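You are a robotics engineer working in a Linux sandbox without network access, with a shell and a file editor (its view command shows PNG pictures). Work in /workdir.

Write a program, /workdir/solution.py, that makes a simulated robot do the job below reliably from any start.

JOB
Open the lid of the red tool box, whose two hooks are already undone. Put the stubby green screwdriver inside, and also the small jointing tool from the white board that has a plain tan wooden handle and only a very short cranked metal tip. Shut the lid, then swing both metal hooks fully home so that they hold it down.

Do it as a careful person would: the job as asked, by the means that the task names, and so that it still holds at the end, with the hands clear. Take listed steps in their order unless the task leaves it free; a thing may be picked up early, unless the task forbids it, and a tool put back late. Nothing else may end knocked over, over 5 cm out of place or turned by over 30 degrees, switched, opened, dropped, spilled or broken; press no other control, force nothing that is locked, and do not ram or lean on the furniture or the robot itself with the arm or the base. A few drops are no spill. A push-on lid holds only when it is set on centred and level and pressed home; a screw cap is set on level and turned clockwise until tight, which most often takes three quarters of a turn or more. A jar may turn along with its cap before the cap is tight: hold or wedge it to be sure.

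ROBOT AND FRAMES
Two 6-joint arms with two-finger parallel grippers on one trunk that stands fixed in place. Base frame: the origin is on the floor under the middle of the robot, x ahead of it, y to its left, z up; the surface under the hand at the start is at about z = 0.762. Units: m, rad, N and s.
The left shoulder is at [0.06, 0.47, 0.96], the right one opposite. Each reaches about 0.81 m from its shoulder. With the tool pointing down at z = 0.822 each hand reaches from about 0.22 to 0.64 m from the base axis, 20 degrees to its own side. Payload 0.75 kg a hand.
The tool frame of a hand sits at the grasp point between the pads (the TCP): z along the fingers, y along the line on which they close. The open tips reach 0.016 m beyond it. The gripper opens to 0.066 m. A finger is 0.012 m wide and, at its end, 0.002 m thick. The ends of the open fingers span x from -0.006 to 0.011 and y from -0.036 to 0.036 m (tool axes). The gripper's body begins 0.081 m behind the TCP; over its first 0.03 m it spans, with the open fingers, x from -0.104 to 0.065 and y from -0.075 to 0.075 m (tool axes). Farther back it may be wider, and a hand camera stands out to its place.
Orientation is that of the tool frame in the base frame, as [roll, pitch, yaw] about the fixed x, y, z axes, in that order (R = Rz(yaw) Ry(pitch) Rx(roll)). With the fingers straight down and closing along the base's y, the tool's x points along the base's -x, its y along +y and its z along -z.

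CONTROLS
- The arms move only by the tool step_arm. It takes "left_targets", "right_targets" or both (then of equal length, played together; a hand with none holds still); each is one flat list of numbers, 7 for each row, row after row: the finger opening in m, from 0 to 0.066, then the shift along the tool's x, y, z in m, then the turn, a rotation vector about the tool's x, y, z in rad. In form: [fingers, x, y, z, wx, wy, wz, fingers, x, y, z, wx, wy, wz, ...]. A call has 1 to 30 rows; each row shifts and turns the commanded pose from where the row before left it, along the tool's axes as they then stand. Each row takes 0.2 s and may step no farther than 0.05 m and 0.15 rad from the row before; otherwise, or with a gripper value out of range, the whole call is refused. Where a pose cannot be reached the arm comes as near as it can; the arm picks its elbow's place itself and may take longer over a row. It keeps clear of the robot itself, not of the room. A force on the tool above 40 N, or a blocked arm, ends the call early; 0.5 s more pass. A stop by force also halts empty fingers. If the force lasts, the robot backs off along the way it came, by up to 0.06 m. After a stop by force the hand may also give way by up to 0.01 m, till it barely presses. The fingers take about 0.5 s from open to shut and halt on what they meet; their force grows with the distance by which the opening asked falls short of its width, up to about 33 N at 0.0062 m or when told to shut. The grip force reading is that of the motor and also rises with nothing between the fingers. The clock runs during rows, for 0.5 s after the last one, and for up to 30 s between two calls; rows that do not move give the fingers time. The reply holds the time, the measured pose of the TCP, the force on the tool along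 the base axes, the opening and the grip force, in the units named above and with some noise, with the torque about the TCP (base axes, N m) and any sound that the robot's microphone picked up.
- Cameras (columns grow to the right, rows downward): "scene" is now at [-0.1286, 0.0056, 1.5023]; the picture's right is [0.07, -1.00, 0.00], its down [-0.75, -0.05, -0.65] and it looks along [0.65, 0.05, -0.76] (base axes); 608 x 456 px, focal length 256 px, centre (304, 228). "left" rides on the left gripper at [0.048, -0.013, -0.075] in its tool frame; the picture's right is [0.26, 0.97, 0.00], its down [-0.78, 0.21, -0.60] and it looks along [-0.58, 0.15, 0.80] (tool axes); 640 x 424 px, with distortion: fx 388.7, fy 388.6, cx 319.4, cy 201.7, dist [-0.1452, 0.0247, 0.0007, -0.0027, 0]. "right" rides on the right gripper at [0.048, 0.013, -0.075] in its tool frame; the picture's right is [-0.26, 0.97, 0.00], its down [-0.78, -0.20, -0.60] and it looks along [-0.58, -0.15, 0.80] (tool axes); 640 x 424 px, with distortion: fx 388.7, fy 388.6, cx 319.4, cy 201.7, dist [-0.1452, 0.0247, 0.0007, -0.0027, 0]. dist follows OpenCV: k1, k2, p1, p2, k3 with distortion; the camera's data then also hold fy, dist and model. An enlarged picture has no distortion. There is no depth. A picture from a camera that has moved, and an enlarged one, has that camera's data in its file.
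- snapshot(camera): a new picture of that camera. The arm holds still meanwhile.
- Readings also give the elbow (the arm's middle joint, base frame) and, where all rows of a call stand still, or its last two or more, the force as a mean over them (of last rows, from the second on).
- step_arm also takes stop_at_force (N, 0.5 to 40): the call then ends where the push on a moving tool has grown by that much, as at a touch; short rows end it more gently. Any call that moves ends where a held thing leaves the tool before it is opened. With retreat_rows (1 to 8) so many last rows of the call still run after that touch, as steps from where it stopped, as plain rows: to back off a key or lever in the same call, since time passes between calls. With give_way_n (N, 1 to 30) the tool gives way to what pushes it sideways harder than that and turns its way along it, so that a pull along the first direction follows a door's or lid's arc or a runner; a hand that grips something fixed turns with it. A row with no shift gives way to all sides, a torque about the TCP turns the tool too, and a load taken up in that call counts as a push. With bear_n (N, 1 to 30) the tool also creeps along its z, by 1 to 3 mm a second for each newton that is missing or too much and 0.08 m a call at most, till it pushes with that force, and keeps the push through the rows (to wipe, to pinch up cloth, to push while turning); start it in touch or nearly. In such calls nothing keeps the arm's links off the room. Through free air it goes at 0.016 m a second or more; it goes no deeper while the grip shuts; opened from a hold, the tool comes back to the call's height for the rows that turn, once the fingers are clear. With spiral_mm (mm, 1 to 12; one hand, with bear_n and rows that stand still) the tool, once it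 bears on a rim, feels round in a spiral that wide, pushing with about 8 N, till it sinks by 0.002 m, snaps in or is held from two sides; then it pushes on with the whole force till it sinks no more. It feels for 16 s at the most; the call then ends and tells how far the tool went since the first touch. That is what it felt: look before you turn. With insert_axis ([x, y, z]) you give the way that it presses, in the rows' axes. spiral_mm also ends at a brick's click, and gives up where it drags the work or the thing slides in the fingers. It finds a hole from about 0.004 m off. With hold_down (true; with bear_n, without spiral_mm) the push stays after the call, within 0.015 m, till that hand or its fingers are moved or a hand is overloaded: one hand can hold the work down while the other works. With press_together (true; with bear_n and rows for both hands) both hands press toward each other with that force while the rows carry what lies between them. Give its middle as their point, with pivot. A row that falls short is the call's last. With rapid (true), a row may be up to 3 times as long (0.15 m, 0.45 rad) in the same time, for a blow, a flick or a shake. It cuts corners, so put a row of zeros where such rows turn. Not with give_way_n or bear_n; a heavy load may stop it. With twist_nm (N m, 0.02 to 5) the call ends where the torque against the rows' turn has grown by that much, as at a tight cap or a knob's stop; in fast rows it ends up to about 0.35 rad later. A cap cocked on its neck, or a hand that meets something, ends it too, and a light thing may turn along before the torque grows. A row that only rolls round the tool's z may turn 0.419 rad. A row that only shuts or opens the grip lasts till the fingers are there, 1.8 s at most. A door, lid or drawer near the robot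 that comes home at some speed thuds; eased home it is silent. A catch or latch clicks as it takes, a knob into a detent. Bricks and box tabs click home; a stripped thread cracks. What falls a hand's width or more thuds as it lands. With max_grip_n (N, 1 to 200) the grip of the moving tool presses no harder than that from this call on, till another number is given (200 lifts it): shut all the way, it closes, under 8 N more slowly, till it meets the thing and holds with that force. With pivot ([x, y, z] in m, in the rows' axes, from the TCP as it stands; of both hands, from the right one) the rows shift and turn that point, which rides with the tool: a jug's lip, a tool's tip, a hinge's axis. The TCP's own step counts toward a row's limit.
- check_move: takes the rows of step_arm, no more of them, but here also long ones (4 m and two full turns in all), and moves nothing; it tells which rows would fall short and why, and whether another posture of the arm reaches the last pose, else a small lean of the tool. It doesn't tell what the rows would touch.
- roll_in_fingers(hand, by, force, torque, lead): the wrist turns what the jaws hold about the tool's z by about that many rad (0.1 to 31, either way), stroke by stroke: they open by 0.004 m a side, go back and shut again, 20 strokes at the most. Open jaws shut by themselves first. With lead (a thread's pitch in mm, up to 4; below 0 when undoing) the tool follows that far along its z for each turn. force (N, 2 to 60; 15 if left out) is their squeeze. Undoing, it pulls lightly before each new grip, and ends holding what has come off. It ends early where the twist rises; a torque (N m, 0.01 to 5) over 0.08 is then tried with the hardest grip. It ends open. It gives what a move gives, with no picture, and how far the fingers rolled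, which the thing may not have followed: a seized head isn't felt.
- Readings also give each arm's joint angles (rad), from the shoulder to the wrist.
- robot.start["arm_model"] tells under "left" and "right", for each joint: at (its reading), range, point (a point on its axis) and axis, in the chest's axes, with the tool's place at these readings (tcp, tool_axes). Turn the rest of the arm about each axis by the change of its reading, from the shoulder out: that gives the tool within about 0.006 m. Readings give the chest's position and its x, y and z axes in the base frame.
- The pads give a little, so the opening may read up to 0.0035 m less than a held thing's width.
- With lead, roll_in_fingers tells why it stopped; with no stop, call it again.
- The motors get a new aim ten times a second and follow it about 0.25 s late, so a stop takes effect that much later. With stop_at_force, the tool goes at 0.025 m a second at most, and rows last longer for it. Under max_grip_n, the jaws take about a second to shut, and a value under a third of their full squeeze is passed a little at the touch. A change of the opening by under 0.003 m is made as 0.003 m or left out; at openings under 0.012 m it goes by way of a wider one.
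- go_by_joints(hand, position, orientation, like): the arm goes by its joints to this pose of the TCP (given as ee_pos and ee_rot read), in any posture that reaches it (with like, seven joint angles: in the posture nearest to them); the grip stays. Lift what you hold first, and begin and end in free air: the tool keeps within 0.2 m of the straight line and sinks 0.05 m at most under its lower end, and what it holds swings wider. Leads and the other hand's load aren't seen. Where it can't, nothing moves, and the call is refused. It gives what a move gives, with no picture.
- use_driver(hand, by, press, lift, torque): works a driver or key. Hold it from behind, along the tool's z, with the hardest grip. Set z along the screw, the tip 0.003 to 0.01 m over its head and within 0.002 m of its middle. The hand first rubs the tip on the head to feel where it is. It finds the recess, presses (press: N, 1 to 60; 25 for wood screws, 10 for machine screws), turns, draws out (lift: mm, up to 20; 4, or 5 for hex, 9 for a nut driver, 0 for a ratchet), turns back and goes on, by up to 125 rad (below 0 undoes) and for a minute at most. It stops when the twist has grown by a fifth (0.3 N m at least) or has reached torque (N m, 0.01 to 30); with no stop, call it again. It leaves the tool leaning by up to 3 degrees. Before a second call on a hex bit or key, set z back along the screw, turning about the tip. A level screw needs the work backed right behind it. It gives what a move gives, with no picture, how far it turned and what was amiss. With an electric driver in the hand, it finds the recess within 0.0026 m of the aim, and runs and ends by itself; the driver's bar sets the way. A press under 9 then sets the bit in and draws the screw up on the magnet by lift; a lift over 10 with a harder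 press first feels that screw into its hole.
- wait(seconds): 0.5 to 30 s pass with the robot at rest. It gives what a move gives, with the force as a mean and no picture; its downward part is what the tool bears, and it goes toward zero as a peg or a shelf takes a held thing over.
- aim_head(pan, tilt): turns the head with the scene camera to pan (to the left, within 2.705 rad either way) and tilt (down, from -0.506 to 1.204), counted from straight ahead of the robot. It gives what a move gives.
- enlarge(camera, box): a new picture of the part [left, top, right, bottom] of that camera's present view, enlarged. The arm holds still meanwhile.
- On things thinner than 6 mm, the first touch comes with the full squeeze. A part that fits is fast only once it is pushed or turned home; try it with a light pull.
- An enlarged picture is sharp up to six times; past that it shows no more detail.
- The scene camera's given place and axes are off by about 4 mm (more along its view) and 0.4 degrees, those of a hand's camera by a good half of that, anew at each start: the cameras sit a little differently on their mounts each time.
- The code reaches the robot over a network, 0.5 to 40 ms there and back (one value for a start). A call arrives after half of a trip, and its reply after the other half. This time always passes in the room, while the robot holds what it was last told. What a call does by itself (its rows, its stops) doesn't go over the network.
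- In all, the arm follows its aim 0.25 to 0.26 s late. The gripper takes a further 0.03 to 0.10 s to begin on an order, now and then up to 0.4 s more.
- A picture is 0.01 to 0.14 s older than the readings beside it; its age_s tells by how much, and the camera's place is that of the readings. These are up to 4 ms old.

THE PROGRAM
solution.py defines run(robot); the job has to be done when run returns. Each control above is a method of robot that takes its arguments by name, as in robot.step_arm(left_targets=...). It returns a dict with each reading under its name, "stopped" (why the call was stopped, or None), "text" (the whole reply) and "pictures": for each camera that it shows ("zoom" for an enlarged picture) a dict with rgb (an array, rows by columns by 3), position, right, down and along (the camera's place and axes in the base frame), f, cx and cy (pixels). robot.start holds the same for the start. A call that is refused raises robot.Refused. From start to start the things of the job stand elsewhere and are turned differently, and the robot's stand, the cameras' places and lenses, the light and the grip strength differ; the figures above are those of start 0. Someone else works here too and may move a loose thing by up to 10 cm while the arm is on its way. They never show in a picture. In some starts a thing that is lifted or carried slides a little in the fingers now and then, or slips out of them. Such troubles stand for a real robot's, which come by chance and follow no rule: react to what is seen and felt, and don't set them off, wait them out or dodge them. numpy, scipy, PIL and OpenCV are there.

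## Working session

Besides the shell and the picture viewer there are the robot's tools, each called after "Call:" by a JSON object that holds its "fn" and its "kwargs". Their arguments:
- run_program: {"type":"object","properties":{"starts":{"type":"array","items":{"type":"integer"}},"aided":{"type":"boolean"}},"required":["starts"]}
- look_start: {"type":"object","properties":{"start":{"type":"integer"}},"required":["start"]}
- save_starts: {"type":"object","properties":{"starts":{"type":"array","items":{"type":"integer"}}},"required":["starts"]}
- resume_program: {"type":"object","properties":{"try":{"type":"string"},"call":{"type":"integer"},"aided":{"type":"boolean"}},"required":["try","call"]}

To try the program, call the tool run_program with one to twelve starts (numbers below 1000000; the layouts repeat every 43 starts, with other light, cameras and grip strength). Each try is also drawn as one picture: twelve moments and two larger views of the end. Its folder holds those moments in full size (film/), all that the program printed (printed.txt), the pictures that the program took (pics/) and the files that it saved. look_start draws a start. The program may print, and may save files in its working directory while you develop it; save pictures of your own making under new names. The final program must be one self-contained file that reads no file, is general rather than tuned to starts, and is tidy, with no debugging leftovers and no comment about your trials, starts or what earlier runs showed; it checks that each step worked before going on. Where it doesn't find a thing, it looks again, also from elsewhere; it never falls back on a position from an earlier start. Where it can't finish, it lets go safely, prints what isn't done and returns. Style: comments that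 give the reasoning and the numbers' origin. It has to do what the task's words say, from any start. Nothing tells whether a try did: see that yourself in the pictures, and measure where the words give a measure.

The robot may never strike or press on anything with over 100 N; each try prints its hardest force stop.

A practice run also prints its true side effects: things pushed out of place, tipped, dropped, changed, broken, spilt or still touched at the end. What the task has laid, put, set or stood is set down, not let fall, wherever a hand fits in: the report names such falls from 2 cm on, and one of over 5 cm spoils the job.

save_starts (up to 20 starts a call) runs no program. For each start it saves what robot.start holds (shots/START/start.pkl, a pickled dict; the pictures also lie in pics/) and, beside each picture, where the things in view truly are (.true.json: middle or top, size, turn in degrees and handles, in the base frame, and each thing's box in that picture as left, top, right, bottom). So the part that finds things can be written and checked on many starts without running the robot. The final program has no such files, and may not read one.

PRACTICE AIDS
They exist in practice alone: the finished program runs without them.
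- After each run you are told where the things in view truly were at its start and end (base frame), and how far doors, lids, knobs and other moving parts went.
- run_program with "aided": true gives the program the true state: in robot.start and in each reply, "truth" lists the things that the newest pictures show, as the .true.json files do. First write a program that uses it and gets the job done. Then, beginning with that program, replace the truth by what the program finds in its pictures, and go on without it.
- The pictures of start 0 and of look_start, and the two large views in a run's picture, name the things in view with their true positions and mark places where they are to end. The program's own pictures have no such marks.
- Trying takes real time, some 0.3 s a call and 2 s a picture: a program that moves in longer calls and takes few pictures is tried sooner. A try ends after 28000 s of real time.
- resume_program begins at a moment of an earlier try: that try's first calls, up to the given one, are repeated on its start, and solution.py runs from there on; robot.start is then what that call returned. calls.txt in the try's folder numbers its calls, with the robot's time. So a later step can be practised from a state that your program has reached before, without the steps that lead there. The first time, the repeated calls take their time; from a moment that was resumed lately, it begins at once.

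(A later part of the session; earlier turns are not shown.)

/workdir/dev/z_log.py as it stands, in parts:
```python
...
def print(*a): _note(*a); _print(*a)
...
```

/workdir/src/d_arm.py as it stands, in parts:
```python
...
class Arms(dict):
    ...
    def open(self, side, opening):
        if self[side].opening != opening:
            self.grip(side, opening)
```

```bash
cd /workdir; cat src/d_arm.py; cat src/b_plans.py
```

```text
# ---------------------------------------------------------------- moving the arms
FAST, SLOW = 0.028, 0.008          # metres a row: through free air, and near or at things


class Halted(Trouble):
    """The robot ended a move early."""


class Arm:
    """One arm, moved in true joint angles.

    A soft joint with friction comes to rest short of its command, and lower.  So the command
    leads the wanted angle by that much, on whichever side the joint last moved to.
    """

    def __init__(self, side, estimate, start):
        self.side, self.name, self.estimate = side, NAME[side], estimate
        self.opening, self.load = OPEN, None
        self.pulling = np.zeros(6)         # -1 to 1: where in its play each joint's command lies
        self.read(start)
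        self.planned = self.motors         # what the present command should give in free air
        self.mount = inv(self.pose) @ Picture(start["pictures"][self.name], side, None).given

    def read(self, reply):
        T = shift(reply[self.name + "_ee_pos"])
        T[:3, :3] = Rotation.from_euler("xyz", reply[self.name + "_ee_rot"]).as_matrix()
        self.motors = joints(self.side, T)[0]
        self.width = reply[self.name + "_grip_width"]

    @property
    def q(self):
        return self.motors + self.estimate.offsets(self.side)

    @property
    def pose(self):
        return tool_pose(self.side, self.q)

    @property
    def aim(self):
        return tool_pose(self.side, self.planned + self.estimate.offsets(self.side))

    def command(self):
        """The commanded pose.  Play and sag were measured on free moves in many postures."""
        heading = turn(2, -self.side * self.planned[0]) @ shift(-shoulder(self.side))
        lever = np.dot([1 / 2, 1 / 3, 1 / 6], [(heading @ T)[0, 3]      # of the arm's weight
                                                for T in links(self.side, self.planned)])
        play = np.array([0.0033, 0.010 + 0.026 * abs(lever), 0.0075, 0.0032, 0.0044, 0.0033])
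        sag = np.array([0, 0.068 * lever, 0.0055, 0, 0, 0])
        return tool_pose(self.side, self.planned + play * self.pulling - sag)

    def rows(self, way):
        """Rows for step_arm that lead through these motor angles."""
        rows = []
        for motors in way:
            before = self.command()
            turned = np.clip((motors - self.planned) / 0.001, -0.7, 0.7)
            self.pulling, self.planned = np.clip(self.pulling + turned, -1, 1), motors
            rows += [self.opening, *twist(inv(before) @ self.command())]
        return [float(value) for value in rows]

    def along(self, poses):
        """True joint angles along straight lines from where the hand is meant to be."""
        poses = [self.aim, *np.reshape(poses, (-1, 4, 4))]
        line = [between(a, b, t) for a, b in zip(poses, poses[1:]) for t in np.linspace(0, 1, 6)]
        return joints(self.side, np.array(line))[0]


class Arms(dict):
    """Both arms by side, and the moves that they make alone or together."""

    def __init__(self, robot, estimate):
        super().__init__({side: Arm(side, estimate, robot.start) for side in NAME})
        self.robot = robot

    def call(self, rows, **options):
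        try:
            reply = self.robot.step_arm(**{NAME[side] + "_targets": rows[side] for side in rows},
                                        **options)
        except self.robot.Refused as refusal:
            raise Trouble(f"a move was refused: {refusal}") from refusal
        for arm in self.values():
            arm.read(reply)
        if reply["stopped"]:
            for side in rows:
                self[side].planned, self[side].pulling = self[side].motors, np.zeros(6)
            raise Halted(str(reply["stopped"]))

    def play(self, ways, pace, pressing=False, ease=0, **options):
        """Moves arms along their true joint angles, in step, at about this pace.

        Afterward a hand's lag is taken to last, so that the next move makes up for it, unless
        the hand is pressing on something.  The last bit, as long as ease, goes at a quarter pace.
        """
        ways = {side: np.r_[[self[side].planned], way - self[side].estimate.offsets(side)]
                for side, way in ways.items()}
        effort = 0
        for side, way in ways.items():
            poses = tool_pose(side, way)
            steps = np.array([apart(a, b) for a, b in zip(poses, poses[1:])])
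            effort = np.maximum(effort, np.c_[steps, np.abs(np.diff(way, axis=0))].dot(
                np.diag([1] + [0.25] * 7)).max(1))
        done = np.r_[0, np.cumsum(effort + 1e-9)]
        done += 3 * np.maximum(done - max(done[-1] - ease, 0), 0)
        marks = np.linspace(0, done[-1], max(4, 2 + int(done[-1] / pace)))[1:]
        for part in np.array_split(marks, 1 + len(marks) // 30):
            self.call({side: self[side].rows(interp1d(done, way, axis=0)(part))
                       for side, way in ways.items()}, **options)
        for side in () if pressing else ways:
            self[side].planned = self[side].motors

    def move(self, side, poses, pace=SLOW, pressing=False, ease=0):
        self.play({side: self[side].along(poses)}, pace, pressing, ease)

    def follow(self, side, path, pace=SLOW, ease=0):
        """Goes along a path from where the hand has got to on it."""
        nearest = np.linalg.norm(path[:, :3, 3] - self[side].pose[:3, 3], axis=1).argmin()
        self.move(side, path[min(nearest + 1, len(path) - 1):], pace, ease=ease)

    def settle(self, side, pose, within=0.002):
        """Goes to a pose nearby, and corrects what is left.  Returns the distance left."""
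        for _ in range(3):
            self.move(side, pose)
            left = apart(self[side].pose, pose)[0]
            if left < within or left > 0.012:      # that far off, something is in the way
                break
        return left

    def lower(self, side, poses, pace=SLOW):
        """Goes down along poses.  A hand that comes to rest on something sooner eases off there."""
        arm, pose = self[side], poses[-1]
        self.move(side, poses, pace, pressing=True, ease=0.008)
        short = arm.pose[2, 3] - pose[2, 3]
        note("lower", ((arm.pose[:3, 3] - pose[:3, 3]) * 1000).round(1))
        if short > 0.003:
            self.move(side, slide(2, short) @ pose)
        elif apart(arm.pose, pose)[0] > 0.002:
            arm.planned = arm.motors
            self.move(side, pose)

    def back_off(self, side):
        self.move(side, self[side].aim @ slide(2, -0.06), 2 * SLOW)

    def grip(self, side, opening, force=200):
        self[side].opening = opening
        self.call({side: [opening, 0, 0, 0, 0, 0, 0]}, max_grip_n=force)
        return self[side].width

    def open(self, side, opening):
        if self[side].opening != opening:
            self.grip(side, opening)


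# ---------------------------------------------------------------- ways to do each step
# Each planner lays out a family of hand paths and lets best_plan choose.  The small costs
# prefer upright, central holds where reach and clearance leave the choice.
FLIPS = (0, np.pi)
BAR_OPENING = 0.04                 # leaves 14 mm on either side of the handle's bar
RELAY = np.radians(27)             # lid angle at which a finger fits well under its edge


def plan_handle(box, room, first, last, sides):
    """Hold the lid's handle while the lid goes from one angle to another.

    The round bar rolls between the pads, so the hand need not turn as far as the lid does.
    The path: standing off, the swing, standing off.
    """
    lean, pitch0, pitch1, flip, along = grid(degrees(-50, 50, 10), degrees(-40, 40, 10),
                                             degrees(-30, 50, 10), FLIPS, (-0.025, 0, 0.025))
    along = along * (1 + 0.5 * (along * lean < -0.005))    # tips that lean inward miss the posts
    t = np.linspace(0, 1, 3 + int(abs(last - first) / 0.3))
    angles = first + t * (last - first)
    pitch = pitch0[:, None] + t * (pitch1 - pitch0)[:, None]
    swing = (box @ lid_pose(angles) @ shift(BAR_Z * Z) @ slide(1, along)[:, None] @ turn(1, pitch)
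             @ (turn(0, lean) @ DOWN @ turn(2, flip + np.pi / 2) @ slide(2, 0.002))[:, None])
    off = slide(2, -0.07)
    cost = 0.002 * np.abs(pitch1 - pitch0) + 0.002 * (pitch0 ** 2 + pitch1 ** 2 + lean ** 2)
    openings = [BAR_OPENING] * 2 + [2 * BAR_R] * (len(t) - 2) + [BAR_OPENING] * 2
    scenes = [room + box_solids(box, a, handle=False) for a in np.r_[first, angles, last]]
    return best_plan(chain(swing[:, 0] @ off, swing, swing[:, -1] @ off),
                     cost + 0.02 * np.abs(along), openings, scenes, sides)


def plan_fork(box, room, holder, side):
    """Carry the lid between RELAY and wide open with the open fingers astride its front wall.

    holder is the other arm, which has the lid's handle at the lower end of this swing.
    The path: standing off, the swing upward, standing off.  The swing's second pose is 12 mm
    higher than its first, where the lower finger just bears the lid.
    """
    lean, lag0, lag1, flip, along, deeper = grid(
        degrees(-50, 50, 10), degrees(-10, 30, 10), degrees(10, 50, 10), FLIPS,
        (-0.165, -0.14, -0.075, -0.04, 0, 0.04, 0.075, 0.14, 0.165), (0, 0.012, 0.024))
    t = np.r_[0, 0.045, np.linspace(0, 1, 7)[1:]]
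    angles = RELAY + t * (LID_OPEN - RELAY)
    # A pad that slips under the lid's weight drags the light box along, so the hand turns with
    # the lid until that is nearly upright, and lags behind only from there.
    late = np.maximum(1.5 * t - 0.5, 0)
    lag = lag0[:, None] + late * (lag1 - lag0)[:, None]
    astride = (shift([HALF_W, 0, (RIM + LID_TOP) / 2]) @ slide(0, -np.outer(deeper, late))
               @ slide(1, along)[:, None] @ turn(1, lag + np.pi / 2)
               @ (turn(0, lean) @ DOWN @ turn(2, flip + np.pi / 2) @ slide(2, 0.02))[:, None])
    # Past upright the lid rests on the outer finger, which has to reach 15 mm over its edge.
    tips = place(astride[:, -1], [TIP + Y * OPEN / 2, TIP - Y * OPEN / 2]) - HINGE
    overlap = (np.hypot(HALF_W - HINGE[0], LID_TOP - RIM)
               - np.hypot(tips[..., 0], tips[..., 2]).max(1))
    cost = 0.002 * (lag0 ** 2 + lag1 ** 2 + lean ** 2) + 2 * np.maximum(0.015 - overlap, 0)
    swing = lid_pose(angles) @ astride
    # The fingers come and go square to the hinge, lest one catch on the lid's end wall.
    off = shift(-0.065 * unit(swing[..., :3, 2] * [1, 0, 1])) @ swing
    scenes = [room + box_solids(box, a) for a in np.r_[RELAY, angles, LID_OPEN]]
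    scenes[:3] = [solids + holder for solids in scenes[:3]]
    return best_plan(box @ chain(off[:, 0], swing, off[:, -1]), cost, [OPEN] * 10, scenes, [side])


def plan_lid(box, room):
    """Plans for the handle and, where one hand can't follow it all the way, for the fork."""
    alone = plan_handle(box, room, 0, LID_OPEN, (LEFT, RIGHT))
    options = [(merit(alone), alone, None)]
    for side in (LEFT, RIGHT) if merit(alone) < 0.008 else ():
        handle = plan_handle(box, room, 0, RELAY, [side])
        if handle:
            holder = arm_solids(side, joints(side, handle.path[-2])[0])
            fork = plan_fork(box, room, holder, -side)
            options.append((min(merit(handle), merit(fork)), handle, fork))
    return max(options, key=lambda option: option[0])


def plan_hook(box, room, end, seed=0):
    """Push a hook's tab along its arc with one finger tip, from undone to home.

    The path: standing off, a finger's width outside the tab, the arc.  The solid tab is kept
    12 mm ahead of the tip throughout, so that no other part of the hand meets it much sooner.
    Behind the box there is too little room and reach for a grid, so a random search finds the
    hand's lean, tilt and roll and the tip's place on the tab, at both ends of the arc.
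    """
    t = np.linspace(0, 1, 5)
    angles = (1 - t) * (HOOK_UNDONE + 0.25)
    hooks = box @ hook_pose(end, angles)
    low, high = HOOK_PARTS[3] * [1, end, 1]
    fixed = room + box_solids(box, 0, hooks=False)
    scenes = [fixed + [block(box @ hook_pose(end, a), low, high, 1.5)]
              for a in np.r_[HOOK_UNDONE, np.minimum(angles - 0.23, HOOK_UNDONE)]]

    def lay_out(states, finger):
        lean, tilt, roll, proud, radius = (np.c_[1 - t, t] @ states).transpose(2, 0, 1)
        hand = turn(2, yaw_of(box)) @ turn(0, -end * lean) @ turn(1, tilt) @ DOWN @ turn(2, roll)
        tips = hooks @ shift(np.stack([proud, 0 * proud + high[1], radius], -1))
        arc = shift(tips[..., :3, 3]) @ hand @ shift(-TIP - finger * Y * OPEN / 2)
        # The tip pushes best with its end or its flat pad, so either should face along the arc.
        ahead = (-end * hooks[:, :3, 1:2] * hand[..., :3, :3]).sum(-2)
        facing = np.hypot(np.maximum(ahead[..., 2], 0), np.maximum(-finger * ahead[..., 1], 0))
        cost = (0.01 * (1 - facing) + 80 * (proud - 0.018) ** 2 + 80 * (radius - 0.053) ** 2
                + 0.0005 * lean ** 2).max(1) + 0.003 * np.ptp(states, axis=1).sum(1)
        return chain(arc[:, 0] @ slide(2, -0.06), arc), cost

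    random, plans = np.random.default_rng(seed), []
    for side, finger in itertools.product(NAME, (-1, 1)):
        states = random.uniform([-0.5, -0.3, -np.pi, 0.018, 0.053], [1.5, 0.8, np.pi, 0.022, 0.056],
                                (1000, 1, 5)).repeat(2, 1)
        for spread in np.geomspace(1, 0.05, 8):
            paths, cost = lay_out(states, finger)
            worth = merits(side, paths, [OPEN] * 6, scenes) - cost
            best = np.argsort(-worth)[:12]
            if worth[best[0]] < -0.02 - 0.1 * spread:
                break
            steps = random.normal(size=(12, 15, 1, 5)) + 0.5 * random.normal(size=(12, 15, 2, 5))
            steps[:, 0] = 0
            states = np.concatenate(states[best, None] + spread * steps * [0.2, 0.1, 0.25, 0.002, 0.002])
        plans.append(Plan(worth[best[0]], side, OPEN, paths[best[0]]))
    return max(plans, key=merit)


def plan_picks(tool, pose, room, site=0):
    """Ways to take a lying tool by its handle, the best one for each lean of each hand.

    The finger tips go a few millimetres past the handle's axis, if possible at the site wished
    (-1 to 1 along the handle).  They open 11 mm a side: enough for the aim's error, and narrow
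    enough for tools that lie beside.  Close to a wall they open less, so that the hand can lean
    away from it without one finger digging into the ground.
    The path: standing off with the camera on the tool, above it, at it, lifted.
    """
    pose = on_bench(*pose[:2, 3], yaw_of(pose), pose[2, 3])
    under = block(pose, (-0.07, -0.07, -0.2), (0.07, 0.07, -tool.radius), 3)
    plans = []
    for gap, rolls, dips in ((0.011, degrees(-14, 14, 7), tool.radius - np.array([0.005, 0.008])),
                             (0.006, degrees(-32, 32, 8), [0.004])):
        skew, roll, along, dip = grid(degrees(-20, 20, 10), rolls,
                                      np.array([-0.5, -0.2, 0, 0.2, 0.5]) * tool.half, dips)
        for side, pitch, flip in itertools.product(NAME, degrees(-60, 60, 10), FLIPS):
            hold = (pose @ slide(0, along) @ turn(2, skew) @ turn(0, roll) @ slide(2, -dip)
                    @ turn(1, pitch) @ DOWN @ turn(2, flip) @ shift(-TIP))
            over = slide(2, 0.04) @ hold
            cost = (0.004 * pitch ** 2 + 0.015 * roll ** 2 + 0.03 * skew ** 2 + max(dips) - dip
                    + 0.1 * np.abs(along - site * tool.half) * (1 + 2 * abs(site)) + (0.011 - gap))
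            paths = chain(over @ shift([0.02, 0, -0.05]), over, hold, slide(2, 0.07) @ hold)
            plans += best_plans(paths, cost, [2 * (tool.radius + gap)] * 4, [room + [under]] * 4,
                                [side])
        if max(map(merit, plans), default=-1) > 0.005:
            break
    return sorted(plans, key=merit, reverse=True)


def grasp_of(pose, hand):
    """The hand's pose in the tool's frame, once the closing pads have squared the tool up."""
    held = inv(pose) @ hand
    skew = np.arctan(-held[0, 1] / held[1, 1])
    along = place(held, [TIP])[0, 0]
    return slide(0, along) @ turn(2, -skew) @ slide(0, -along) @ held


def plan_put(tool, grasp, box, room, side):
    """Lay a tool on the floor of the open box; grasp is the hand's pose in the tool's frame.

    The path runs from the floor up to above the rim.
    """
    # Where the hand can't lean as it did at the pick, the tool is set down on one end, with
    # its middle at most 2 cm higher than it will lie.
    slants = np.array([0, -0.5, 0.5, -1, 1]) * 0.024 / (tool.half + 0.016)
    x, y, yaw, slant, roll, aslant = grid(
        np.linspace(-0.04, 0.04, 5), np.linspace(-0.14, 0.14, 11), degrees(0, 345, 15),
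        slants, degrees(-12, 12, 12), (0, 0.6))
    rest = lying(tool, np.array([0, 0, 0, 0, grasp[2, 2] > 0]))
    closing = (rest @ grasp)[:3, 1]        # roll counts from where this line is level
    laid = turn(2, yaw) @ turn(1, slant) @ turn(0, roll - np.arctan(closing[2] / closing[1])) @ rest
    balls = tool_balls(tool, np.eye(4))
    height = WALL + 0.002 - (place(laid, balls[:, :3])[..., 2] - balls[:, 3]).min(1)
    down = box @ shift(np.c_[x, y, height]) @ laid @ grasp
    way = Z - aslant[:, None] * down[:, :3, 2] * [1, 1, 0]
    cost = 0.3 * (height - WALL - 0.002 - tool.radius) + 0.01 * (slant ** 2 + roll ** 2)
    solids = [slab(TABLE, 3)] + room + box_solids(box, LID_OPEN)
    return best_plan(chain(*(shift(up * way) @ down for up in (0, 0.05, 0.1, 0.15))),
                     cost + 0.002 * aslant + 0.005 * np.abs(y), [2 * tool.radius + 0.018] * 4,
                     [solids] * 4, [side], tool_balls(tool, inv(grasp)))


def plan_stow(tool, pose, box, room, site=0, enough=0.012):
    """The merit of the best pick that also lets the hand lay the tool in the box, and that pick.

    What a pick would lack even with no box there is not counted against the box's place.
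    """
    excused = 0.012 - min(max(map(merit, plan_picks(tool, pose, room, site)), default=0), 0.012)
    best, failed = (-1, None), []
    for pick in plan_picks(tool, pose, room + box_solids(box, LID_OPEN), site):
        if best[0] >= min(pick.merit + excused, enough):
            break
        if any(pick.side == other.side and apart(pick.path[2], other.path[2])[1] < 0.4
               for other in failed):
            continue
        put = plan_put(tool, grasp_of(pose, pick.path[2]), box, room, pick.side)
        if put:
            best = max(best, (min(pick.merit + excused, put.merit), pick), key=lambda b: b[0])
        else:
            failed.append(pick)
    return best


def plan_slide(first, last, room):
    """Slide the open box from one pose to another, with a hand pinching each of its end walls.

    Returns a plan for each end, or None.  The path: standing off, the way, standing off.
    """
    t = np.linspace(0, 1, 5)
    boxes = np.array([between(first, last, share) for share in t])
    gaps = clearance(place(boxes, OUTLINE), 0, room)
    if gaps.min() < min(gaps[0] - 0.001, 0.01):
        return [None]
    scenes = [room + box_solids(box, LID_OPEN) for box in (first, *boxes, last)]
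    across, pitch, lean0, lean1, depth, flip = grid(
        np.linspace(-0.06, 0.06, 7), degrees(-35, 35, 7), *[degrees(-28, 28, 7)] * 2,
        (0.012, 0.02), FLIPS)
    lean = lean0[:, None] + t * (lean1 - lean0)[:, None]
    cost = (0.002 * pitch ** 2 + 0.01 * (lean0 ** 2 + lean1 ** 2) + 0.02 * np.abs(across)
            + 0.3 * (0.02 - depth))
    half = slide(2, -depth / 2)            # a leaning pinch centres half way down to the tips
    pinch = ((slide(0, across) @ half)[:, None] @ turn(0, lean)
             @ (half @ turn(1, pitch) @ DOWN @ turn(2, flip) @ shift(-TIP))[:, None])
    plans = []
    for end in ENDS:
        way = boxes @ shift([0, end * (HALF_L - WALL / 2), RIM]) @ pinch
        off = way @ slide(2, -0.06)
        plans.append(best_plan(chain(off[:, 0], way, off[:, -1]), cost, [BAR_OPENING] * 7, scenes,
                               [LEFT if end * first[1, 1] > 0 else RIGHT]))
    return plans


def plan_view(target, distance, wish, side, mount, near, solids):
    """Put a hand's camera so that it sees the target, if possible along the direction wished.

    mount is the camera's pose on the hand; near are joint angles not to stray far from.
    """
    heading, tilt, roll, farther = grid(degrees(0, 340, 20), degrees(5, 65, 10),
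                                        degrees(0, 340, 20), (1, 1.25))
    camera = (shift(target) @ turn(2, heading) @ turn(1, np.pi - tilt) @ turn(2, roll)
              @ slide(2, -distance * farther))
    sight = camera[:, :3, 2]
    hand = camera @ turn(0, 0.15) @ inv(mount)     # low in the picture the fingers are wider apart
    cost = (0.05 * (1 - sight @ unit(wish)) + 0.01 * (farther - 1)
            + 0.001 * ((joints(side, hand)[0] - near) ** 2).sum(1))
    cost += hidden(np.asarray(target) + 0.02 * Z, camera[:, :3, 3], solids) * 0.05
    padded = [(into, half + 0.015, weight) for into, half, weight in solids]
    return best_plan(hand[:, None], cost, [OPEN], [padded], [side])


def plan_travel(side, start, goal, opening, solids, load=None):
    """Joint angles along a short free way between two postures, or None.

    The straight way competes with detours over two corners: above its ends, or at random and
    mostly upward.  A way keeps 25 mm clear, or else 10 mm, and less near an end that is itself
    closer to something.  A load is carried low and not beyond its way's ends, where the bench
    may end too.
    """
    def tips(q):
        return tool_pose(side, q)[..., :3, 3]

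    def free(ways, margin):
        far = np.linalg.norm(tips(ways)[..., None, :] - ends, axis=-1)
        wanted = np.minimum((gaps - 0.002 + 6 * margin * far).min(-1), margin)
        return (clearance(*arm_balls(side, ways, opening, load), solids) > wanted).all(-1)

    ends = tips([start, goal])
    gaps = clearance(*arm_balls(side, [start, goal], opening, load), solids)
    random, count = np.random.default_rng(0), 2000
    shares = np.c_[random.choice([0, 0.3], count), random.choice([0.7, 1], count)][..., None]
    detours = random.normal([0, -0.5, 0.1, 0, 0, 0], [0.4, 0.4, 0.5, 0.5, 0.4, 0.3], (count, 2, 6))
    heights = np.array(grid(*[np.linspace(0, 0.25, 6)] * 2)).T
    corners = np.r_[start + shares * (goal - start) + np.linspace(0, 1, count)[:, None, None] * detours,
                    joints(side, slide(2, heights) @ tool_pose(side, [start, goal]))[0]]
    same, spare = joints(side, tool_pose(side, corners))
    usable = (spare.min(1) > 0) & (np.abs(same - corners).max((1, 2)) < 1e-4)
    usable[0] = True
    corners = np.array([[start, *pair, goal] for pair in corners[usable]])
    ways = interp1d(range(4), corners, axis=1)(np.linspace(0, 3, 145))
    coarse = ways[:, ::8]
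    track = tips(coarse)
    cost = (np.linalg.norm(np.diff(track, axis=1), axis=2).sum(1)
            + 0.2 * np.linalg.norm(np.diff(corners, axis=1), axis=2).sum(1))
    if load is not None:
        cost += np.abs(track - np.clip(track, ends.min(0), ends.max(0))).max(1) @ [3, 10, 3]
    batches = np.array_split(np.argsort(cost), 1 + len(cost) // 20)
    for margin, batch in itertools.product((0.025, 0.01), batches):
        for way in ways[batch[free(coarse[batch], margin)]]:
            if free(way, margin):
                return way
    return None
```

```bash
cd /workdir; cat src/a_geom.py | sed -n 1,389p | grep -n "BAR_\|HINGE\|POST\|def box_solids" -A0; sed -n '/^def box_solids/,/^def tin_solids/p' src/a_geom.py; sed -n 36,44p runs/030_start187/calls.txt | cut -c1-300; ls runs/030_start187/film runs/030_start187/pics | head -70
```

```text
18:HINGE = np.array([-0.097, 0, RIM])
--
20:BAR_Z, BAR_HALF, BAR_R = 0.194, 0.06, 0.006            # the lid's handle
--
148:    return shift(HINGE) @ turn(1, -np.asarray(angle)) @ shift(-HINGE)
--
276:def box_solids(box, angle, handle=True, hooks=True):
--
285:        solids.append(block(lid, (-BAR_R, -BAR_HALF - BAR_R, LID_TOP),
286:                            (BAR_R, BAR_HALF + BAR_R, BAR_Z + BAR_R)))
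def box_solids(box, angle, handle=True, hooks=True):
    """The box with its lid at this angle; the part to be worked on can be left out."""
    lid = box @ lid_pose(angle)
    if angle < 0.1:
        solids = [block(box, (-HALF_W, -HALF_L, 0), (HALF_W, HALF_L, LID_TOP))]
    else:
        solids = tray(box, 0, RIM) + tray(lid, RIM, LID_TOP)
        solids.append(block(lid, (-HALF_W, -HALF_L, LID_TOP - WALL), (HALF_W, HALF_L, LID_TOP)))
    if handle:
        solids.append(block(lid, (-BAR_R, -BAR_HALF - BAR_R, LID_TOP),
                            (BAR_R, BAR_HALF + BAR_R, BAR_Z + BAR_R)))
    for end in (-1, 1):
        solids.append(block(lid @ shift([HALF_W, end * HOOK_Y, PIN_Z]),
                            (0, -0.004, -0.004), (0.012, 0.004, 0.004)))
        if hooks:
            solids.append(block(box, (HALF_W, end * 0.095, 0.075),
                                (HALF_W + 0.026, end * 0.175, RIM + 0.025)))
    return solids


def slab(top, weight=1):
    """Everything in front of the robot up to this height."""
    return block(np.eye(4), (0, -2, 0), (2, 2, top), weight)


def tin_solids(tin, weight=1):
36 93.2 s step_arm
37 98.8 s step_arm
38 104.1 s step_arm
39 109.5 s step_arm
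40 110.6 s step_arm
41 112.1 s step_arm
42 118.6 s step_arm
43 118.6 s enlarge
44 124.5 s enlarge
runs/030_start187/film:
00_0s.png
01_25s.png
02_49s.png
03_75s.png
04_93s.png
05_111s.png
06_153s.png
07_187s.png
08_224s.png
09_272s.png
10_326s.png
11_369s.png

runs/030_start187/pics:
000_left.json
000_left.png
000_right.json
000_right.png
000_scene.json
000_scene.png
004_zoom.json
004_zoom.png
005_zoom.json
005_zoom.png
006_zoom.json
006_zoom.png
009_left.json
009_left.png
011_left.json
011_left.png
015_right.json
015_right.png
018_right.json
018_right.png
020_zoom.json
020_zoom.png
021_zoom.json
021_zoom.png
023_zoom.json
023_zoom.png
026_left.json
026_left.png
028_zoom.json
028_zoom.png
029_zoom.json
029_zoom.png
031_zoom.json
031_zoom.png
032_zoom.json
032_zoom.png
035_right.json
035_right.png
038_zoom.json
038_zoom.png
039_zoom.json
039_zoom.png
044_right.json
044_right.png
059_zoom.json
059_zoom.png
060_zoom.json
060_zoom.png
063_left.json
063_left.png
065_left.json
065_left.png
067_left.json
067_left.png
076_left.json
```

```bash
cd /workdir; cat src/a_geom.py
```

```text
import itertools
from collections import namedtuple
from contextlib import suppress
from functools import partial

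import cv2
import numpy as np
from scipy.interpolate import interp1d
from scipy.ndimage import maximum_filter1d
from scipy.spatial.transform import Rotation

# ---------------------------------------------------------------- measures (m, rad)
TABLE = 0.762                      # height of the bench top, as given
# The tool box in its own frame: origin under its middle, x toward the hooks, y along the
# hinge, z up.  Measured on enlarged pictures.
HALF_W, HALF_L = 0.095, 0.2
RIM, LID_TOP, WALL = 0.12, 0.162, 0.003
HINGE = np.array([-0.097, 0, RIM])
LID_OPEN = np.radians(105)         # the lid rests on its stop here
BAR_Z, BAR_HALF, BAR_R = 0.194, 0.06, 0.006            # the lid's handle
HOOK_Y, HOOK_Z = 0.11, 0.092       # the hooks' pivots; a hook stands upright when home
HOOK_UNDONE = np.radians(50)       # an undone hook rests on its stop here, leaning outward
PIN_Z = 0.139
# A hook's boss, arm, head and thumb tab, as corners in its frame (y points outward).
HOOK_PARTS = np.array([[(2, -7, -7), (8, 16, 10)], [(2, 6, 10), (8, 16, 52)],
                       [(2, -8, 52), (8, 16, 64)], [(8, 8, 44), (26, 16, 64)]]) / 1000
ENDS = -1, 1                       # the box's ends, and the hooks there, go by the sign of their y
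TIN_R, TIN_TOP = 0.074, 0.923      # the paint tin
BOARD_TOP = 0.78                   # the white board

# The two tools, each in a frame at the middle of its handle with x toward the tip: the handle's
# radius and half length, its outline as (x, radius), the line of the metal as (x, y), and the
# pitch and roll at which the tool comes to rest.
Tool = namedtuple("Tool", "name radius half outline metal pitch roll overs")
SCREWDRIVER = Tool("screwdriver", 0.0168, 0.027,
                   ((-0.027, 0.004), (-0.0245, 0.012), (-0.019, 0.0175), (0, 0.017),
                    (0.008, 0.0155), (0.015, 0.0132), (0.022, 0.0135), (0.026, 0.0105)),
                   ((0.027, 0), (0.065, 0)), 0.06, 0, (0,))
JOINTER = Tool("jointer", 0.013, 0.06,
               ((-0.059, 0.002), (-0.058, 0.007), (-0.052, 0.0105), (-0.025, 0.0125), (0.01, 0.013),
                (0.045, 0.0115), (0.056, 0.009), (0.059, 0.003)),
               ((0.0605, 0), (0.0655, -0.056), (0.103, -0.0545)), 0, 0.19, (0, 1))
METAL_R = 0.0028
TOOLS = SCREWDRIVER, JOINTER

# The arm's links, from the lengths between the axes in the robot's arm model.
UPPER, FORE, HAND, CRANK = 0.3058, 0.3, 0.2, 0.1959
OPEN = 0.066
TIP = np.array([0.003, 0, 0.016])  # the middle of the shut finger tips, in the tool frame
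X, Y, Z = np.eye(3)
LEFT, RIGHT = -1, 1                # the arms mirror each other, so a side is also a sign
NAME = {LEFT: "left", RIGHT: "right"}


class Trouble(Exception):
    """A step that can't be finished."""


# ---------------------------------------------------------------- poses: 4x4, also in stacks
def unit(v):
    v = np.asarray(v, float)
    return v / np.linalg.norm(v, axis=-1, keepdims=True)


def shift(p):
    p = np.asarray(p, float)
    T = np.zeros(p.shape[:-1] + (4, 4)) + np.eye(4)
    T[..., :3, 3] = p
    return T


def turn(axis, angle):
    """Rotation about the x, y or z axis (0, 1, 2)."""
    angle = np.asarray(angle, float)
    T = np.zeros(angle.shape + (4, 4)) + np.eye(4)
    i, j = (axis + 1) % 3, (axis + 2) % 3
    T[..., i, i] = T[..., j, j] = np.cos(angle)
    T[..., j, i] = np.sin(angle)
    T[..., i, j] = -np.sin(angle)
    return T


def slide(axis, length):
    return shift(np.asarray(length, float)[..., None] * np.eye(3)[axis])


def nudge(v):
    """Pose from a shift and a rotation vector."""
    T = shift(v[:3])
    T[:3, :3] = Rotation.from_rotvec(v[3:]).as_matrix()
    return T


def twist(T):
    """Shift and rotation vector of a pose."""
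    return np.r_[T[:3, 3], Rotation.from_matrix(T[:3, :3]).as_rotvec()]


def inv(T):
    return np.linalg.inv(T)


def place(T, points):
    """Points (n, 3) of a frame, carried by its pose or stack of poses."""
    return np.asarray(points, float) @ np.swapaxes(T[..., :3, :3], -1, -2) + T[..., None, :3, 3]


def grid(*axes):
    """All combinations of the values, one array for each axis."""
    return [a.ravel() for a in np.meshgrid(*axes, indexing="ij")]


def degrees(first, last, step):
    return np.radians(np.arange(first, last + step / 2, step))


def on_bench(x, y, yaw, z=TABLE):
    return shift(np.stack(np.broadcast_arrays(x, y, z), -1)) @ turn(2, yaw)


def yaw_of(T):
    return np.arctan2(T[..., 1, 0], T[..., 0, 0])


def between(first, last, t):
    """The pose at the fraction t of the straight way from one pose to another."""
    return first @ nudge(t * twist(inv(first) @ last))


def apart(a, b):
    """Distance and angle between two poses."""
    v = twist(inv(a) @ b)
    return np.linalg.norm(v[:3]), np.linalg.norm(v[3:])


def best_first(options):
    return sorted(options, key=lambda option: -option[0])


DOWN = turn(1, np.pi)              # fingers straight down, closing along y
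# Points all round the box, 25 mm apart and a little above the bench.
OUTLINE = np.array([(x * HALF_W / 4, y * HALF_L / 8, 0.03) for x in range(-4, 5)
                    for y in range(-8, 9) if abs(x) == 4 or abs(y) == 8])


def lid_pose(angle):
    """Carries what belongs to the shut lid to this opening angle, in the box frame."""
    return shift(HINGE) @ turn(1, -np.asarray(angle)) @ shift(-HINGE)


def lying(tool, states):
    """Poses of a tool at rest, from (x, y, z, yaw, over): a cranked tip may lie to either side."""
    x, y, z, yaw, over = np.moveaxis(states, -1, 0)
    roll = np.where(over, np.pi - tool.roll, tool.roll)
    return on_bench(x, y, yaw, z) @ turn(1, tool.pitch) @ turn(0, roll)


def hook_pose(end, angle):
    """Frame of the hook at the box's +y or -y end: z along its arm, x out of the face."""
    return shift([HALF_W, end * HOOK_Y, HOOK_Z]) @ turn(0, -end * np.asarray(angle))


# ---------------------------------------------------------------- the arms' kinematics
def shoulder(side):
    return np.array([0.06, -0.47 * side, 0.96])


def links(side, q):
    """Poses of the elbow, the wrist and the tool for joint angles (..., 6)."""
    q = np.moveaxis(np.asarray(q, float), -1, 0)
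    elbow = shift(shoulder(side)) @ turn(2, side * q[0]) @ turn(1, q[1] + CRANK) @ slide(2, UPPER)
    wrist = elbow @ turn(1, q[2] - CRANK) @ slide(2, FORE)
    tool = wrist @ turn(2, side * q[3]) @ turn(1, q[4]) @ turn(2, side * q[5]) @ slide(2, HAND)
    return elbow, wrist, tool


def tool_pose(side, q):
    return links(side, q)[2]


def joints(side, T):
    """Joint angles (elbow up, wrist bent forward) for tool poses, and the reach to spare.

    The reach to spare is in metres; what the joints have left to their limits is counted
    in at 0.12 m a radian.  Below zero a pose is not used: a stretched arm reads its own
    friction as a large force, and a straight wrist turns wildly.
    """
    v = T[..., :3, 3] - HAND * T[..., :3, 2] - shoulder(side)
    far = np.linalg.norm(v, axis=-1)
    d = np.clip(far, 0.05, UPPER + FORE - 1e-6)
    heading = np.arctan2(v[..., 1], v[..., 0])
    lean = (np.arctan2(np.hypot(v[..., 0], v[..., 1]), v[..., 2])
            - np.arccos((UPPER ** 2 + d ** 2 - FORE ** 2) / (2 * UPPER * d)))
    bend = np.arccos((d ** 2 - UPPER ** 2 - FORE ** 2) / (2 * UPPER * FORE))
    M = turn(1, -lean - bend) @ turn(2, -heading) @ T
    q = np.stack([side * heading, lean - CRANK, bend + CRANK,
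                  side * np.arctan2(M[..., 1, 2], M[..., 0, 2]),
                  np.arccos(np.clip(M[..., 2, 2], -1, 1)),
                  side * np.arctan2(M[..., 2, 1], -M[..., 2, 0])], -1)
    room = np.minimum(q - [-1.5, -1.3, -1, -2.3, 0.2, -2.93], [2.3, 1.17, 2.85, 2.3, 2.1, 2.93] - q)
    return q, np.minimum(0.587 - far, 0.12 * room.min(-1))


# ---------------------------------------------------------------- keeping clear
def finger_size(z):
    """Thickness and x span of a finger at tool z: a pyramid, as the pictures show it."""
    back = np.minimum(0.016 - z, 0.058)
    return 0.002 + 0.46 * back, -0.003 - 0.32 * back, 0.009 + 0.36 * back


def hand_balls(opening):
    """The gripper as balls (x, y, z, radius), the body's with 4 mm to spare."""
    balls = []
    for z in (0.015, 0.009, 0.001, -0.009, -0.021, -0.035, -0.05, -0.068):
        thick, x0, x1 = finger_size(z)
        r = thick / 2
        balls += [(x, s * (opening / 2 + r), z, r)
                  for x in np.linspace(x0 + 0.8 * r, x1 - 0.8 * r, 3) for s in (-1, 1)]
    balls += [(x, y, -0.097, 0.021)                                   # the rail
              for x in (-0.026, 0, 0.026) for y in np.linspace(-0.064, 0.064, 7)]
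    balls += [(0.05, y, -0.08, 0.02) for y in (-0.012, 0.012)]        # the hand camera
    balls += [(x, y, z, 0.022)                                        # the bracket opposite
              for x, z in ((-0.05, -0.115), (-0.07, -0.115), (-0.092, -0.1))
              for y in (-0.01, 0.01)]
    balls += [(0, 0, z, 0.043) for z in (-0.14, -0.17, -0.2)]         # the wrist
    return np.array(balls)


def arm_balls(side, q, opening, load=None):
    """Centres (..., n, 3) and radii (n) of balls that cover an arm and what it holds."""
    elbow, wrist, tool = links(side, q)
    hand = hand_balls(opening) if load is None else np.r_[hand_balls(opening), load]
    along = np.outer(np.linspace(0, -0.26, 7), Z)
    centres = [place(tool, hand[:, :3]), place(wrist, along), place(elbow, along[:5])]
    return (np.concatenate(centres, -2),
            np.r_[hand[:, 3], [0.047] * 7, 0.068, [0.055] * 4])


def tool_balls(tool, pose):
    """A tool that lies at this pose, as balls."""
    along = np.linspace(-1, 1, 5) * (tool.half - 0.7 * tool.radius)
    balls = [(x, 0, 0, tool.radius) for x in along]
    for a, b in zip(tool.metal, tool.metal[1:]):
        balls += [(x, y, 0, 0.005) for x, y in np.linspace(a, b, 4)]
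    balls = np.array(balls)
    return np.c_[place(pose, balls[:, :3]), balls[:, 3]]


def middle_of(tool, pose):
    """The point half way between a tool's two ends."""
    return tool_balls(tool, pose)[[0, -1], :3].mean(0)


def block(T, low, high, weight=1):
    """A solid cuboid between two corners in the frame T.

    A gap to it counts weight times, for things that the fingers are meant to come close to.
    """
    low, high = np.asarray(low, float), np.asarray(high, float)
    return inv(T @ shift((low + high) / 2)), np.abs(high - low) / 2, weight


def tool_solids(tool, pose):
    """A block round the handle and one round the metal."""
    return [block(pose, (part[:, :3] - part[:, 3:]).min(0), (part[:, :3] + part[:, 3:]).max(0))
            for part in np.split(tool_balls(tool, np.eye(4)), [5])]


def tray(T, z0, z1):
    """Four walls of the box's outline between two heights."""
    w, l = HALF_W, HALF_L
    return ([block(T, (s * w, -l, z0), (s * (w - WALL), l, z1)) for s in (-1, 1)]
            + [block(T, (-w, s * l, z0), (w, s * (l - WALL), z1)) for s in (-1, 1)])


def box_solids(box, angle, handle=True, hooks=True):
    """The box with its lid at this angle; the part to be worked on can be left out."""
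    lid = box @ lid_pose(angle)
    if angle < 0.1:
        solids = [block(box, (-HALF_W, -HALF_L, 0), (HALF_W, HALF_L, LID_TOP))]
    else:
        solids = tray(box, 0, RIM) + tray(lid, RIM, LID_TOP)
        solids.append(block(lid, (-HALF_W, -HALF_L, LID_TOP - WALL), (HALF_W, HALF_L, LID_TOP)))
    if handle:
        solids.append(block(lid, (-BAR_R, -BAR_HALF - BAR_R, LID_TOP),
                            (BAR_R, BAR_HALF + BAR_R, BAR_Z + BAR_R)))
    for end in (-1, 1):
        solids.append(block(lid @ shift([HALF_W, end * HOOK_Y, PIN_Z]),
                            (0, -0.004, -0.004), (0.012, 0.004, 0.004)))
        if hooks:
            solids.append(block(box, (HALF_W, end * 0.095, 0.075),
                                (HALF_W + 0.026, end * 0.175, RIM + 0.025)))
    return solids


def slab(top, weight=1):
    """Everything in front of the robot up to this height."""
    return block(np.eye(4), (0, -2, 0), (2, 2, top), weight)


def tin_solids(tin, weight=1):
    """The tin as an eight-sided pillar, a little wider for the ears of its bail."""
    half = (TIN_R + 0.004) * np.array([1, np.tan(np.pi / 8), 0])
    return [block(shift([*tin, 0]) @ turn(2, a), -half, half + TIN_TOP * Z, weight)
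            for a in degrees(0, 135, 45)]


# The robot's own deck and the mast of its head.
BODY = [block(np.eye(4), (-1, -0.6, 0), (0.185, 0.6, 0.84)),
        block(np.eye(4), (-1, -0.25, 0), (0, 0.25, 2))]


def arm_solids(side, q):
    """An arm as an obstacle for the other one."""
    elbow, wrist, tool = links(side, q)
    return [block(tool, (-0.025, -0.05, -0.08), (0.03, 0.05, 0.016)),
            block(tool, (-0.115, -0.085, -0.135), (0.075, 0.085, -0.06)),
            block(tool, (-0.045, -0.045, -0.24), (0.045, 0.045, -0.12)),
            block(wrist, (-0.05, -0.05, -FORE), (0.05, 0.05, 0.04)),
            block(elbow, (-0.06, -0.06, -UPPER), (0.06, 0.06, 0.06))]


def clearance(centres, radii, solids):
    """The narrowest gap between each set of balls and the solids; below zero they meet."""
    gap = np.full(centres.shape[:-2], 1.0)
    flat = centres.reshape(-1, 3).T
    for into, half, weight in solids:
        d = np.abs(into[:3, :3] @ flat + into[:3, 3:]) - half[:, None]
        away = np.sqrt((np.maximum(d, 0) ** 2).sum(0)) + np.minimum(d.max(0), 0)
        gap = np.minimum(gap, weight * (away.reshape(centres.shape[:-1]) - radii).min(-1))
    return gap


Plan = namedtuple("Plan", "merit side opening path")


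def merits(side, paths, openings, scenes):
    """As in best_plans, but for every path, and falling steeply where the gap closes."""
    q, spare = joints(side, paths)
    gap = np.min([clearance(*arm_balls(side, q[:, step], openings[step]), scenes[step])
                  for step in range(len(scenes))], 0)
    spare = spare.min(1) - np.maximum(np.abs(np.diff(q, axis=1)).max((1, 2)) - 1, 0)
    return (np.minimum(np.minimum(gap, 0.012), 3 * gap - 0.006)
            + np.minimum(np.minimum(spare, 0.03) / 3, spare))


def best_plans(paths, cost, openings, scenes, sides=(LEFT, RIGHT), load=None, count=1):
    """The best of many tool paths (n, steps, 4, 4), for any of the arms named.

    openings and scenes hold the finger opening and the solids for each step.  A path's merit
    is in metres: its narrowest gap, counted up to 12 mm, and a third of its reach to spare,
    counted up to 30 mm, less its cost.  Paths are checked in the order of the merit that they
    could have at best, so most never need it.
    """
    plans = []
    for side in sides:
        q, spare = joints(side, paths)
        spare = spare.min(1)
        smooth = np.abs(np.diff(q, axis=1)).max((1, 2), initial=0) < 1.0
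        base = np.minimum(np.minimum(spare, 0.03) / 3, spare) - cost
        order = np.argsort(-base)
        order = order[(smooth & (spare > -0.01))[order]]
        for first in range(0, len(order), 100):
            bar = plans[-1].merit if len(plans) == count else -1
            batch = order[first:first + 100]
            gap = np.full(len(batch), 0.012)
            if base[batch[0]] + gap[0] <= bar:
                break
            for step in range(len(scenes)):
                balls = arm_balls(side, q[batch, step], openings[step], load)
                gap = np.minimum(gap, clearance(*balls, scenes[step]))
                alive = (gap > 0.001) & (gap + base[batch] > bar)
                batch, gap = batch[alive], gap[alive]
            plans += [Plan(g + base[i], side, openings[0], paths[i]) for i, g in zip(batch, gap)]
            plans = sorted(plans, key=lambda plan: -plan.merit)[:count]
    return plans


def best_plan(*args, **named):
    return next(iter(best_plans(*args, **named)), None)


def merit(plan):
    return plan.merit if plan else -1


def chain(*parts):
    """Joins poses (n, 4, 4) and paths (n, steps, 4, 4) into paths."""
    return np.concatenate([p if p.ndim == 4 else p[:, None] for p in parts], 1)
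```

```bash
cd /workdir; python - <<'E'
from PIL import Image
a=Image.open('runs/030_start187/film/04_93s.png'); b=Image.open('runs/030_start187/film/05_111s.png')
print(a.size)
im=Image.new('RGB',(a.width*2,a.height)); im.paste(a,(0,0)); im.paste(b,(a.width,0)); im.save('view/a.png')
E
cat dev/lib.py | head -60; cat dev/z_log.py
```

```text
(640, 400)
import sys,time,pickle,glob,json,os
exec(''.join(open(f).read() for f in sorted(glob.glob('/workdir/src/[a-y]_*.py'))))
from util import true_box,start_truth,montage,label,loadpic
np.set_printoptions(precision=3,suppress=True,linewidth=160)
def boxT(s):
    c,B=true_box(s);T=shift(c);T[:3,:3]=B;return T
def things(s):
    T=start_truth(s);a=T['stubby screwdriver']['centre']
    return shift(a)@turn(2,-np.pi/2)@shift([-0.0215,0,0.0005]),shift([a[0]+0.294,a[1]-0.643,0.791])@turn(2,np.radians(67))@shift([-0.0155,0.0275,0]),a[:2]
def motors_of(r,side):
    T=shift(r[NAME[side]+'_ee_pos']);T[:3,:3]=Rotation.from_euler('xyz',r[NAME[side]+'_ee_rot']).as_matrix();return joints(side,T)[0]
def mkpic(data,cam,r):
    p=Picture(data,cam,motors_of(r,cam) if cam else None)
    b=[arm_balls(s,motors_of(r,s),r[NAME[s]+'_grip_width']) for s in(LEFT,RIGHT)];p.mask(*(np.concatenate(x) for x in zip(*b)));return p
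def dots(im,p,P,col=(0,255,0),r=1):
    for u,v in p.pixels(P):cv2.circle(im,(int(u*16),int(v*16)),r*12,col,-1,cv2.LINE_AA,4)
def show(p):
    im=p.rgb.copy();im[cv2.morphologyEx(np.uint8(p.free>0.99),cv2.MORPH_GRADIENT,np.ones((2,2)))>0]=(0,255,255);return im
note=lambda *a:None
def entries(run):
    return pickle.load(open(glob.glob(f'/workdir/runs/{run}/log.pkl')[0],'rb'))
def epic(e):
    d=dict(e['data']);d['rgb']=cv2.imdecode(e['jpg'],1);p=Picture(d,e['camera'],e['motors']);p.pose=e['pose']
    h,w=p.free.shape;p.free=np.unpackbits(e['free'])[:h*w].reshape(h,w).astype(np.float32);return p
def truepose(e,tool):
    if tool is SCREWDRIVER:
        t=e['truth']['stubby screwdriver'];return shift(t['centre'])@turn(2,np.radians(t['yaw']))@shift([-0.0195,0,0.0005])
    t=e['truth']['short jointer'];return shift(t['centre'])@turn(2,np.radians(t['yaw']))@shift([-0.02,0.0173,-0.001])@turn(2,-0.089)
def topview(p,T,hx,hy,res):
    A,B=np.meshgrid(np.arange(*hx,res),-np.arange(*hy,res))
    return sample(p.rgb,p.pixels(place(T,np.c_[A.ravel(),B.ravel(),0*A.ravel()]))).reshape(*A.shape,3)


# ======== development only: logging ========
import pickle, time, traceback
LOG = []; WHAT = ['']; TRUTH = {}; CALLS = [0]
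np.set_printoptions(precision=3, suppress=True, linewidth=160)
def _note(*a):
    with open('notes.txt', 'a') as f: f.write('[%d] ' % CALLS[0] + ' '.join(str(x) for x in a) + '\n')
_print = print_ = print; note = _note
def print(*a): _note(*a); _print(*a)
class Spy:
    def __init__(s, r): s.r = r; s.start = r.start; s.Refused = r.Refused; s.eat(r.start)
    def eat(s, rep):
        for t in rep.get('truth') or []:
            old = TRUTH.get(t['name']); TRUTH[t['name']] = t; t['call'] = CALLS[0]
            if old and 'centre' in t and t['name'] not in ('tool box lid',) and 'hook' not in t['name'] and np.linalg.norm(np.subtract(old['centre'], t['centre'])) > 0.006: _note('  truth', t['name'], old['centre'], '->', t['centre'], t.get('yaw'))
    def __getattr__(s, n):
        def f(**k):
            CALLS[0] += 1; rep = getattr(s.r, n)(**k); s.eat(rep)
            if rep.get('stopped'): _note('STOPPED', rep['stopped'])
            for l in rep['text'].split('\n'):
                if any(w in l for w in ('sound', 'heard', 'hear', 'short')): _note('TEXT', l[:200])
            if n == 'step_arm':
                s.last = rep
                if WHAT[0].startswith(('open_lid', 'shut_', 'take_', 'slide')) and 'tool box' in TRUTH:
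                    t = TRUTH['tool box']; hs = [h for h in ('left', 'right') if h + '_targets' in k]
                    with open('trace.txt', 'a') as f: print_(CALLS[0], WHAT[0], len(k[hs[0] + '_targets']) // 7, hs[0][0], np.round(np.array(rep[hs[0] + '_ee_pos']) * 1000, 1), 'box', np.round(np.array(t['centre']) * 1000).astype(int), t['yaw'], 'lid', TRUTH['tool box lid']['now'], [v['now'] for n_, v in TRUTH.items() if 'hook' in n_ and 'now' in v], file=f)
                F = max(np.linalg.norm(rep[h + '_force']) for h in ('left', 'right'))
                if F > 30: _note('force', round(F))
            return rep
        return f
def _wrap(cls, name, fmt=None):
    old = getattr(cls, name)
    def f(self, *a, **k):
        t = time.process_time()
        if not fmt: WHAT[0] = name + ''.join(' ' + x.name for x in a if hasattr(x, 'name')); _note('>', name, *[getattr(x, 'name', x) for x in a if not isinstance(x, (np.ndarray, Plan))])
        r = old(self, *a, **k)
        if fmt: fmt(self, r, *a, **k)
        return r
    setattr(cls, name, f)
def _dev(self, p, data, camera):
    LOG.append(dict(call=CALLS[0], data={k: v for k, v in data.items() if k != 'rgb'}, jpg=cv2.imencode('.png', data['rgb'])[1], camera=camera, motors=p.motors, pose=p.pose, x=self.estimate.x.copy(), P=self.estimate.P.copy(), free=np.packbits(p.free > 0.99), lid=self.lid, truth=dict(TRUTH), places={t.name: p for t, p in self.places.items()}, tin=self.tin, held=self.held and (self.held.tool.name, self.held.side, self.held.grasp), hands={s: (a.pose, a.width) for s, a in self.arms.items()}, box=self.box, what=WHAT[0]))
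    p.entry = LOG[-1]
def _learn(self, ok, p):
    e = ''
    if 'tool box' in TRUTH: e = ((self.box[:2, 3] - TRUTH['tool box']['centre'][:2]) * 1000).round(1), 'lid', TRUTH['tool box lid']['now']
    p.entry['pose'] = p.pose; p.entry['box'] = self.box
    _note('  learn', p.camera, ok, np.round(getattr(self.estimate, 'support', 0), 2), 'box', self.estimate.x[:2].round(4), np.degrees(self.estimate.x[2]).round(1), e); self.estimate.support = 0
_wrap(Job, 'develop', _dev); _wrap(Job, 'learn', _learn)
_wrap(Arms, 'settle', lambda s, r, side, *a, **k: _note('  settle', side, round(r * 1000, 1)))
for n in ('survey', 'open_lid', 'shut_lid', 'pick', 'put', 'find', 'shut_hook', 'slide_box', 'calibrate', 'stow', 'take_handle', 'hook_angle'): _wrap(Job, n)
_run = run
def run(robot):
    try: _run(Spy(robot))
    except Exception: _print(traceback.format_exc()[-700:]); _note(traceback.format_exc())
    finally: pickle.dump(LOG, open('log.pkl', 'wb')); _note('cpu', round(time.process_time()))
```

View /workdir/view/a.png

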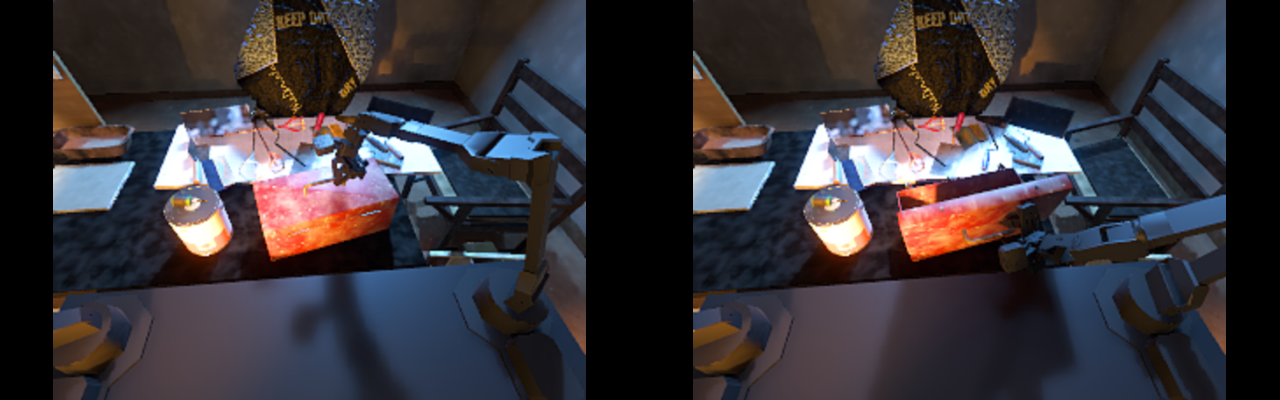

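```bash
cd /workdir; cat > solution.py <<'E'
import numpy as np
def run(robot):
    s=robot.start
    print(s['right_grip_width'], s['right_ee_pos'], s['right_ee_rot'], s['right_force'])
    for i in range(4):
        robot.snapshot(camera='right')
        robot.enlarge(camera='scene', box=[330,200,450,290])
        r=robot.step_arm(right_targets=[0.04,0,0,-0.012,0,0,0])
        print(r['right_grip_width'], r['right_ee_pos'], r['right_force'], [(t['name'],t.get('centre'),t.get('now')) for t in r.get('truth',[]) if 'tool box' in t['name'] and 'hook' not in t['name']])
E
```

```text
(no output)
```

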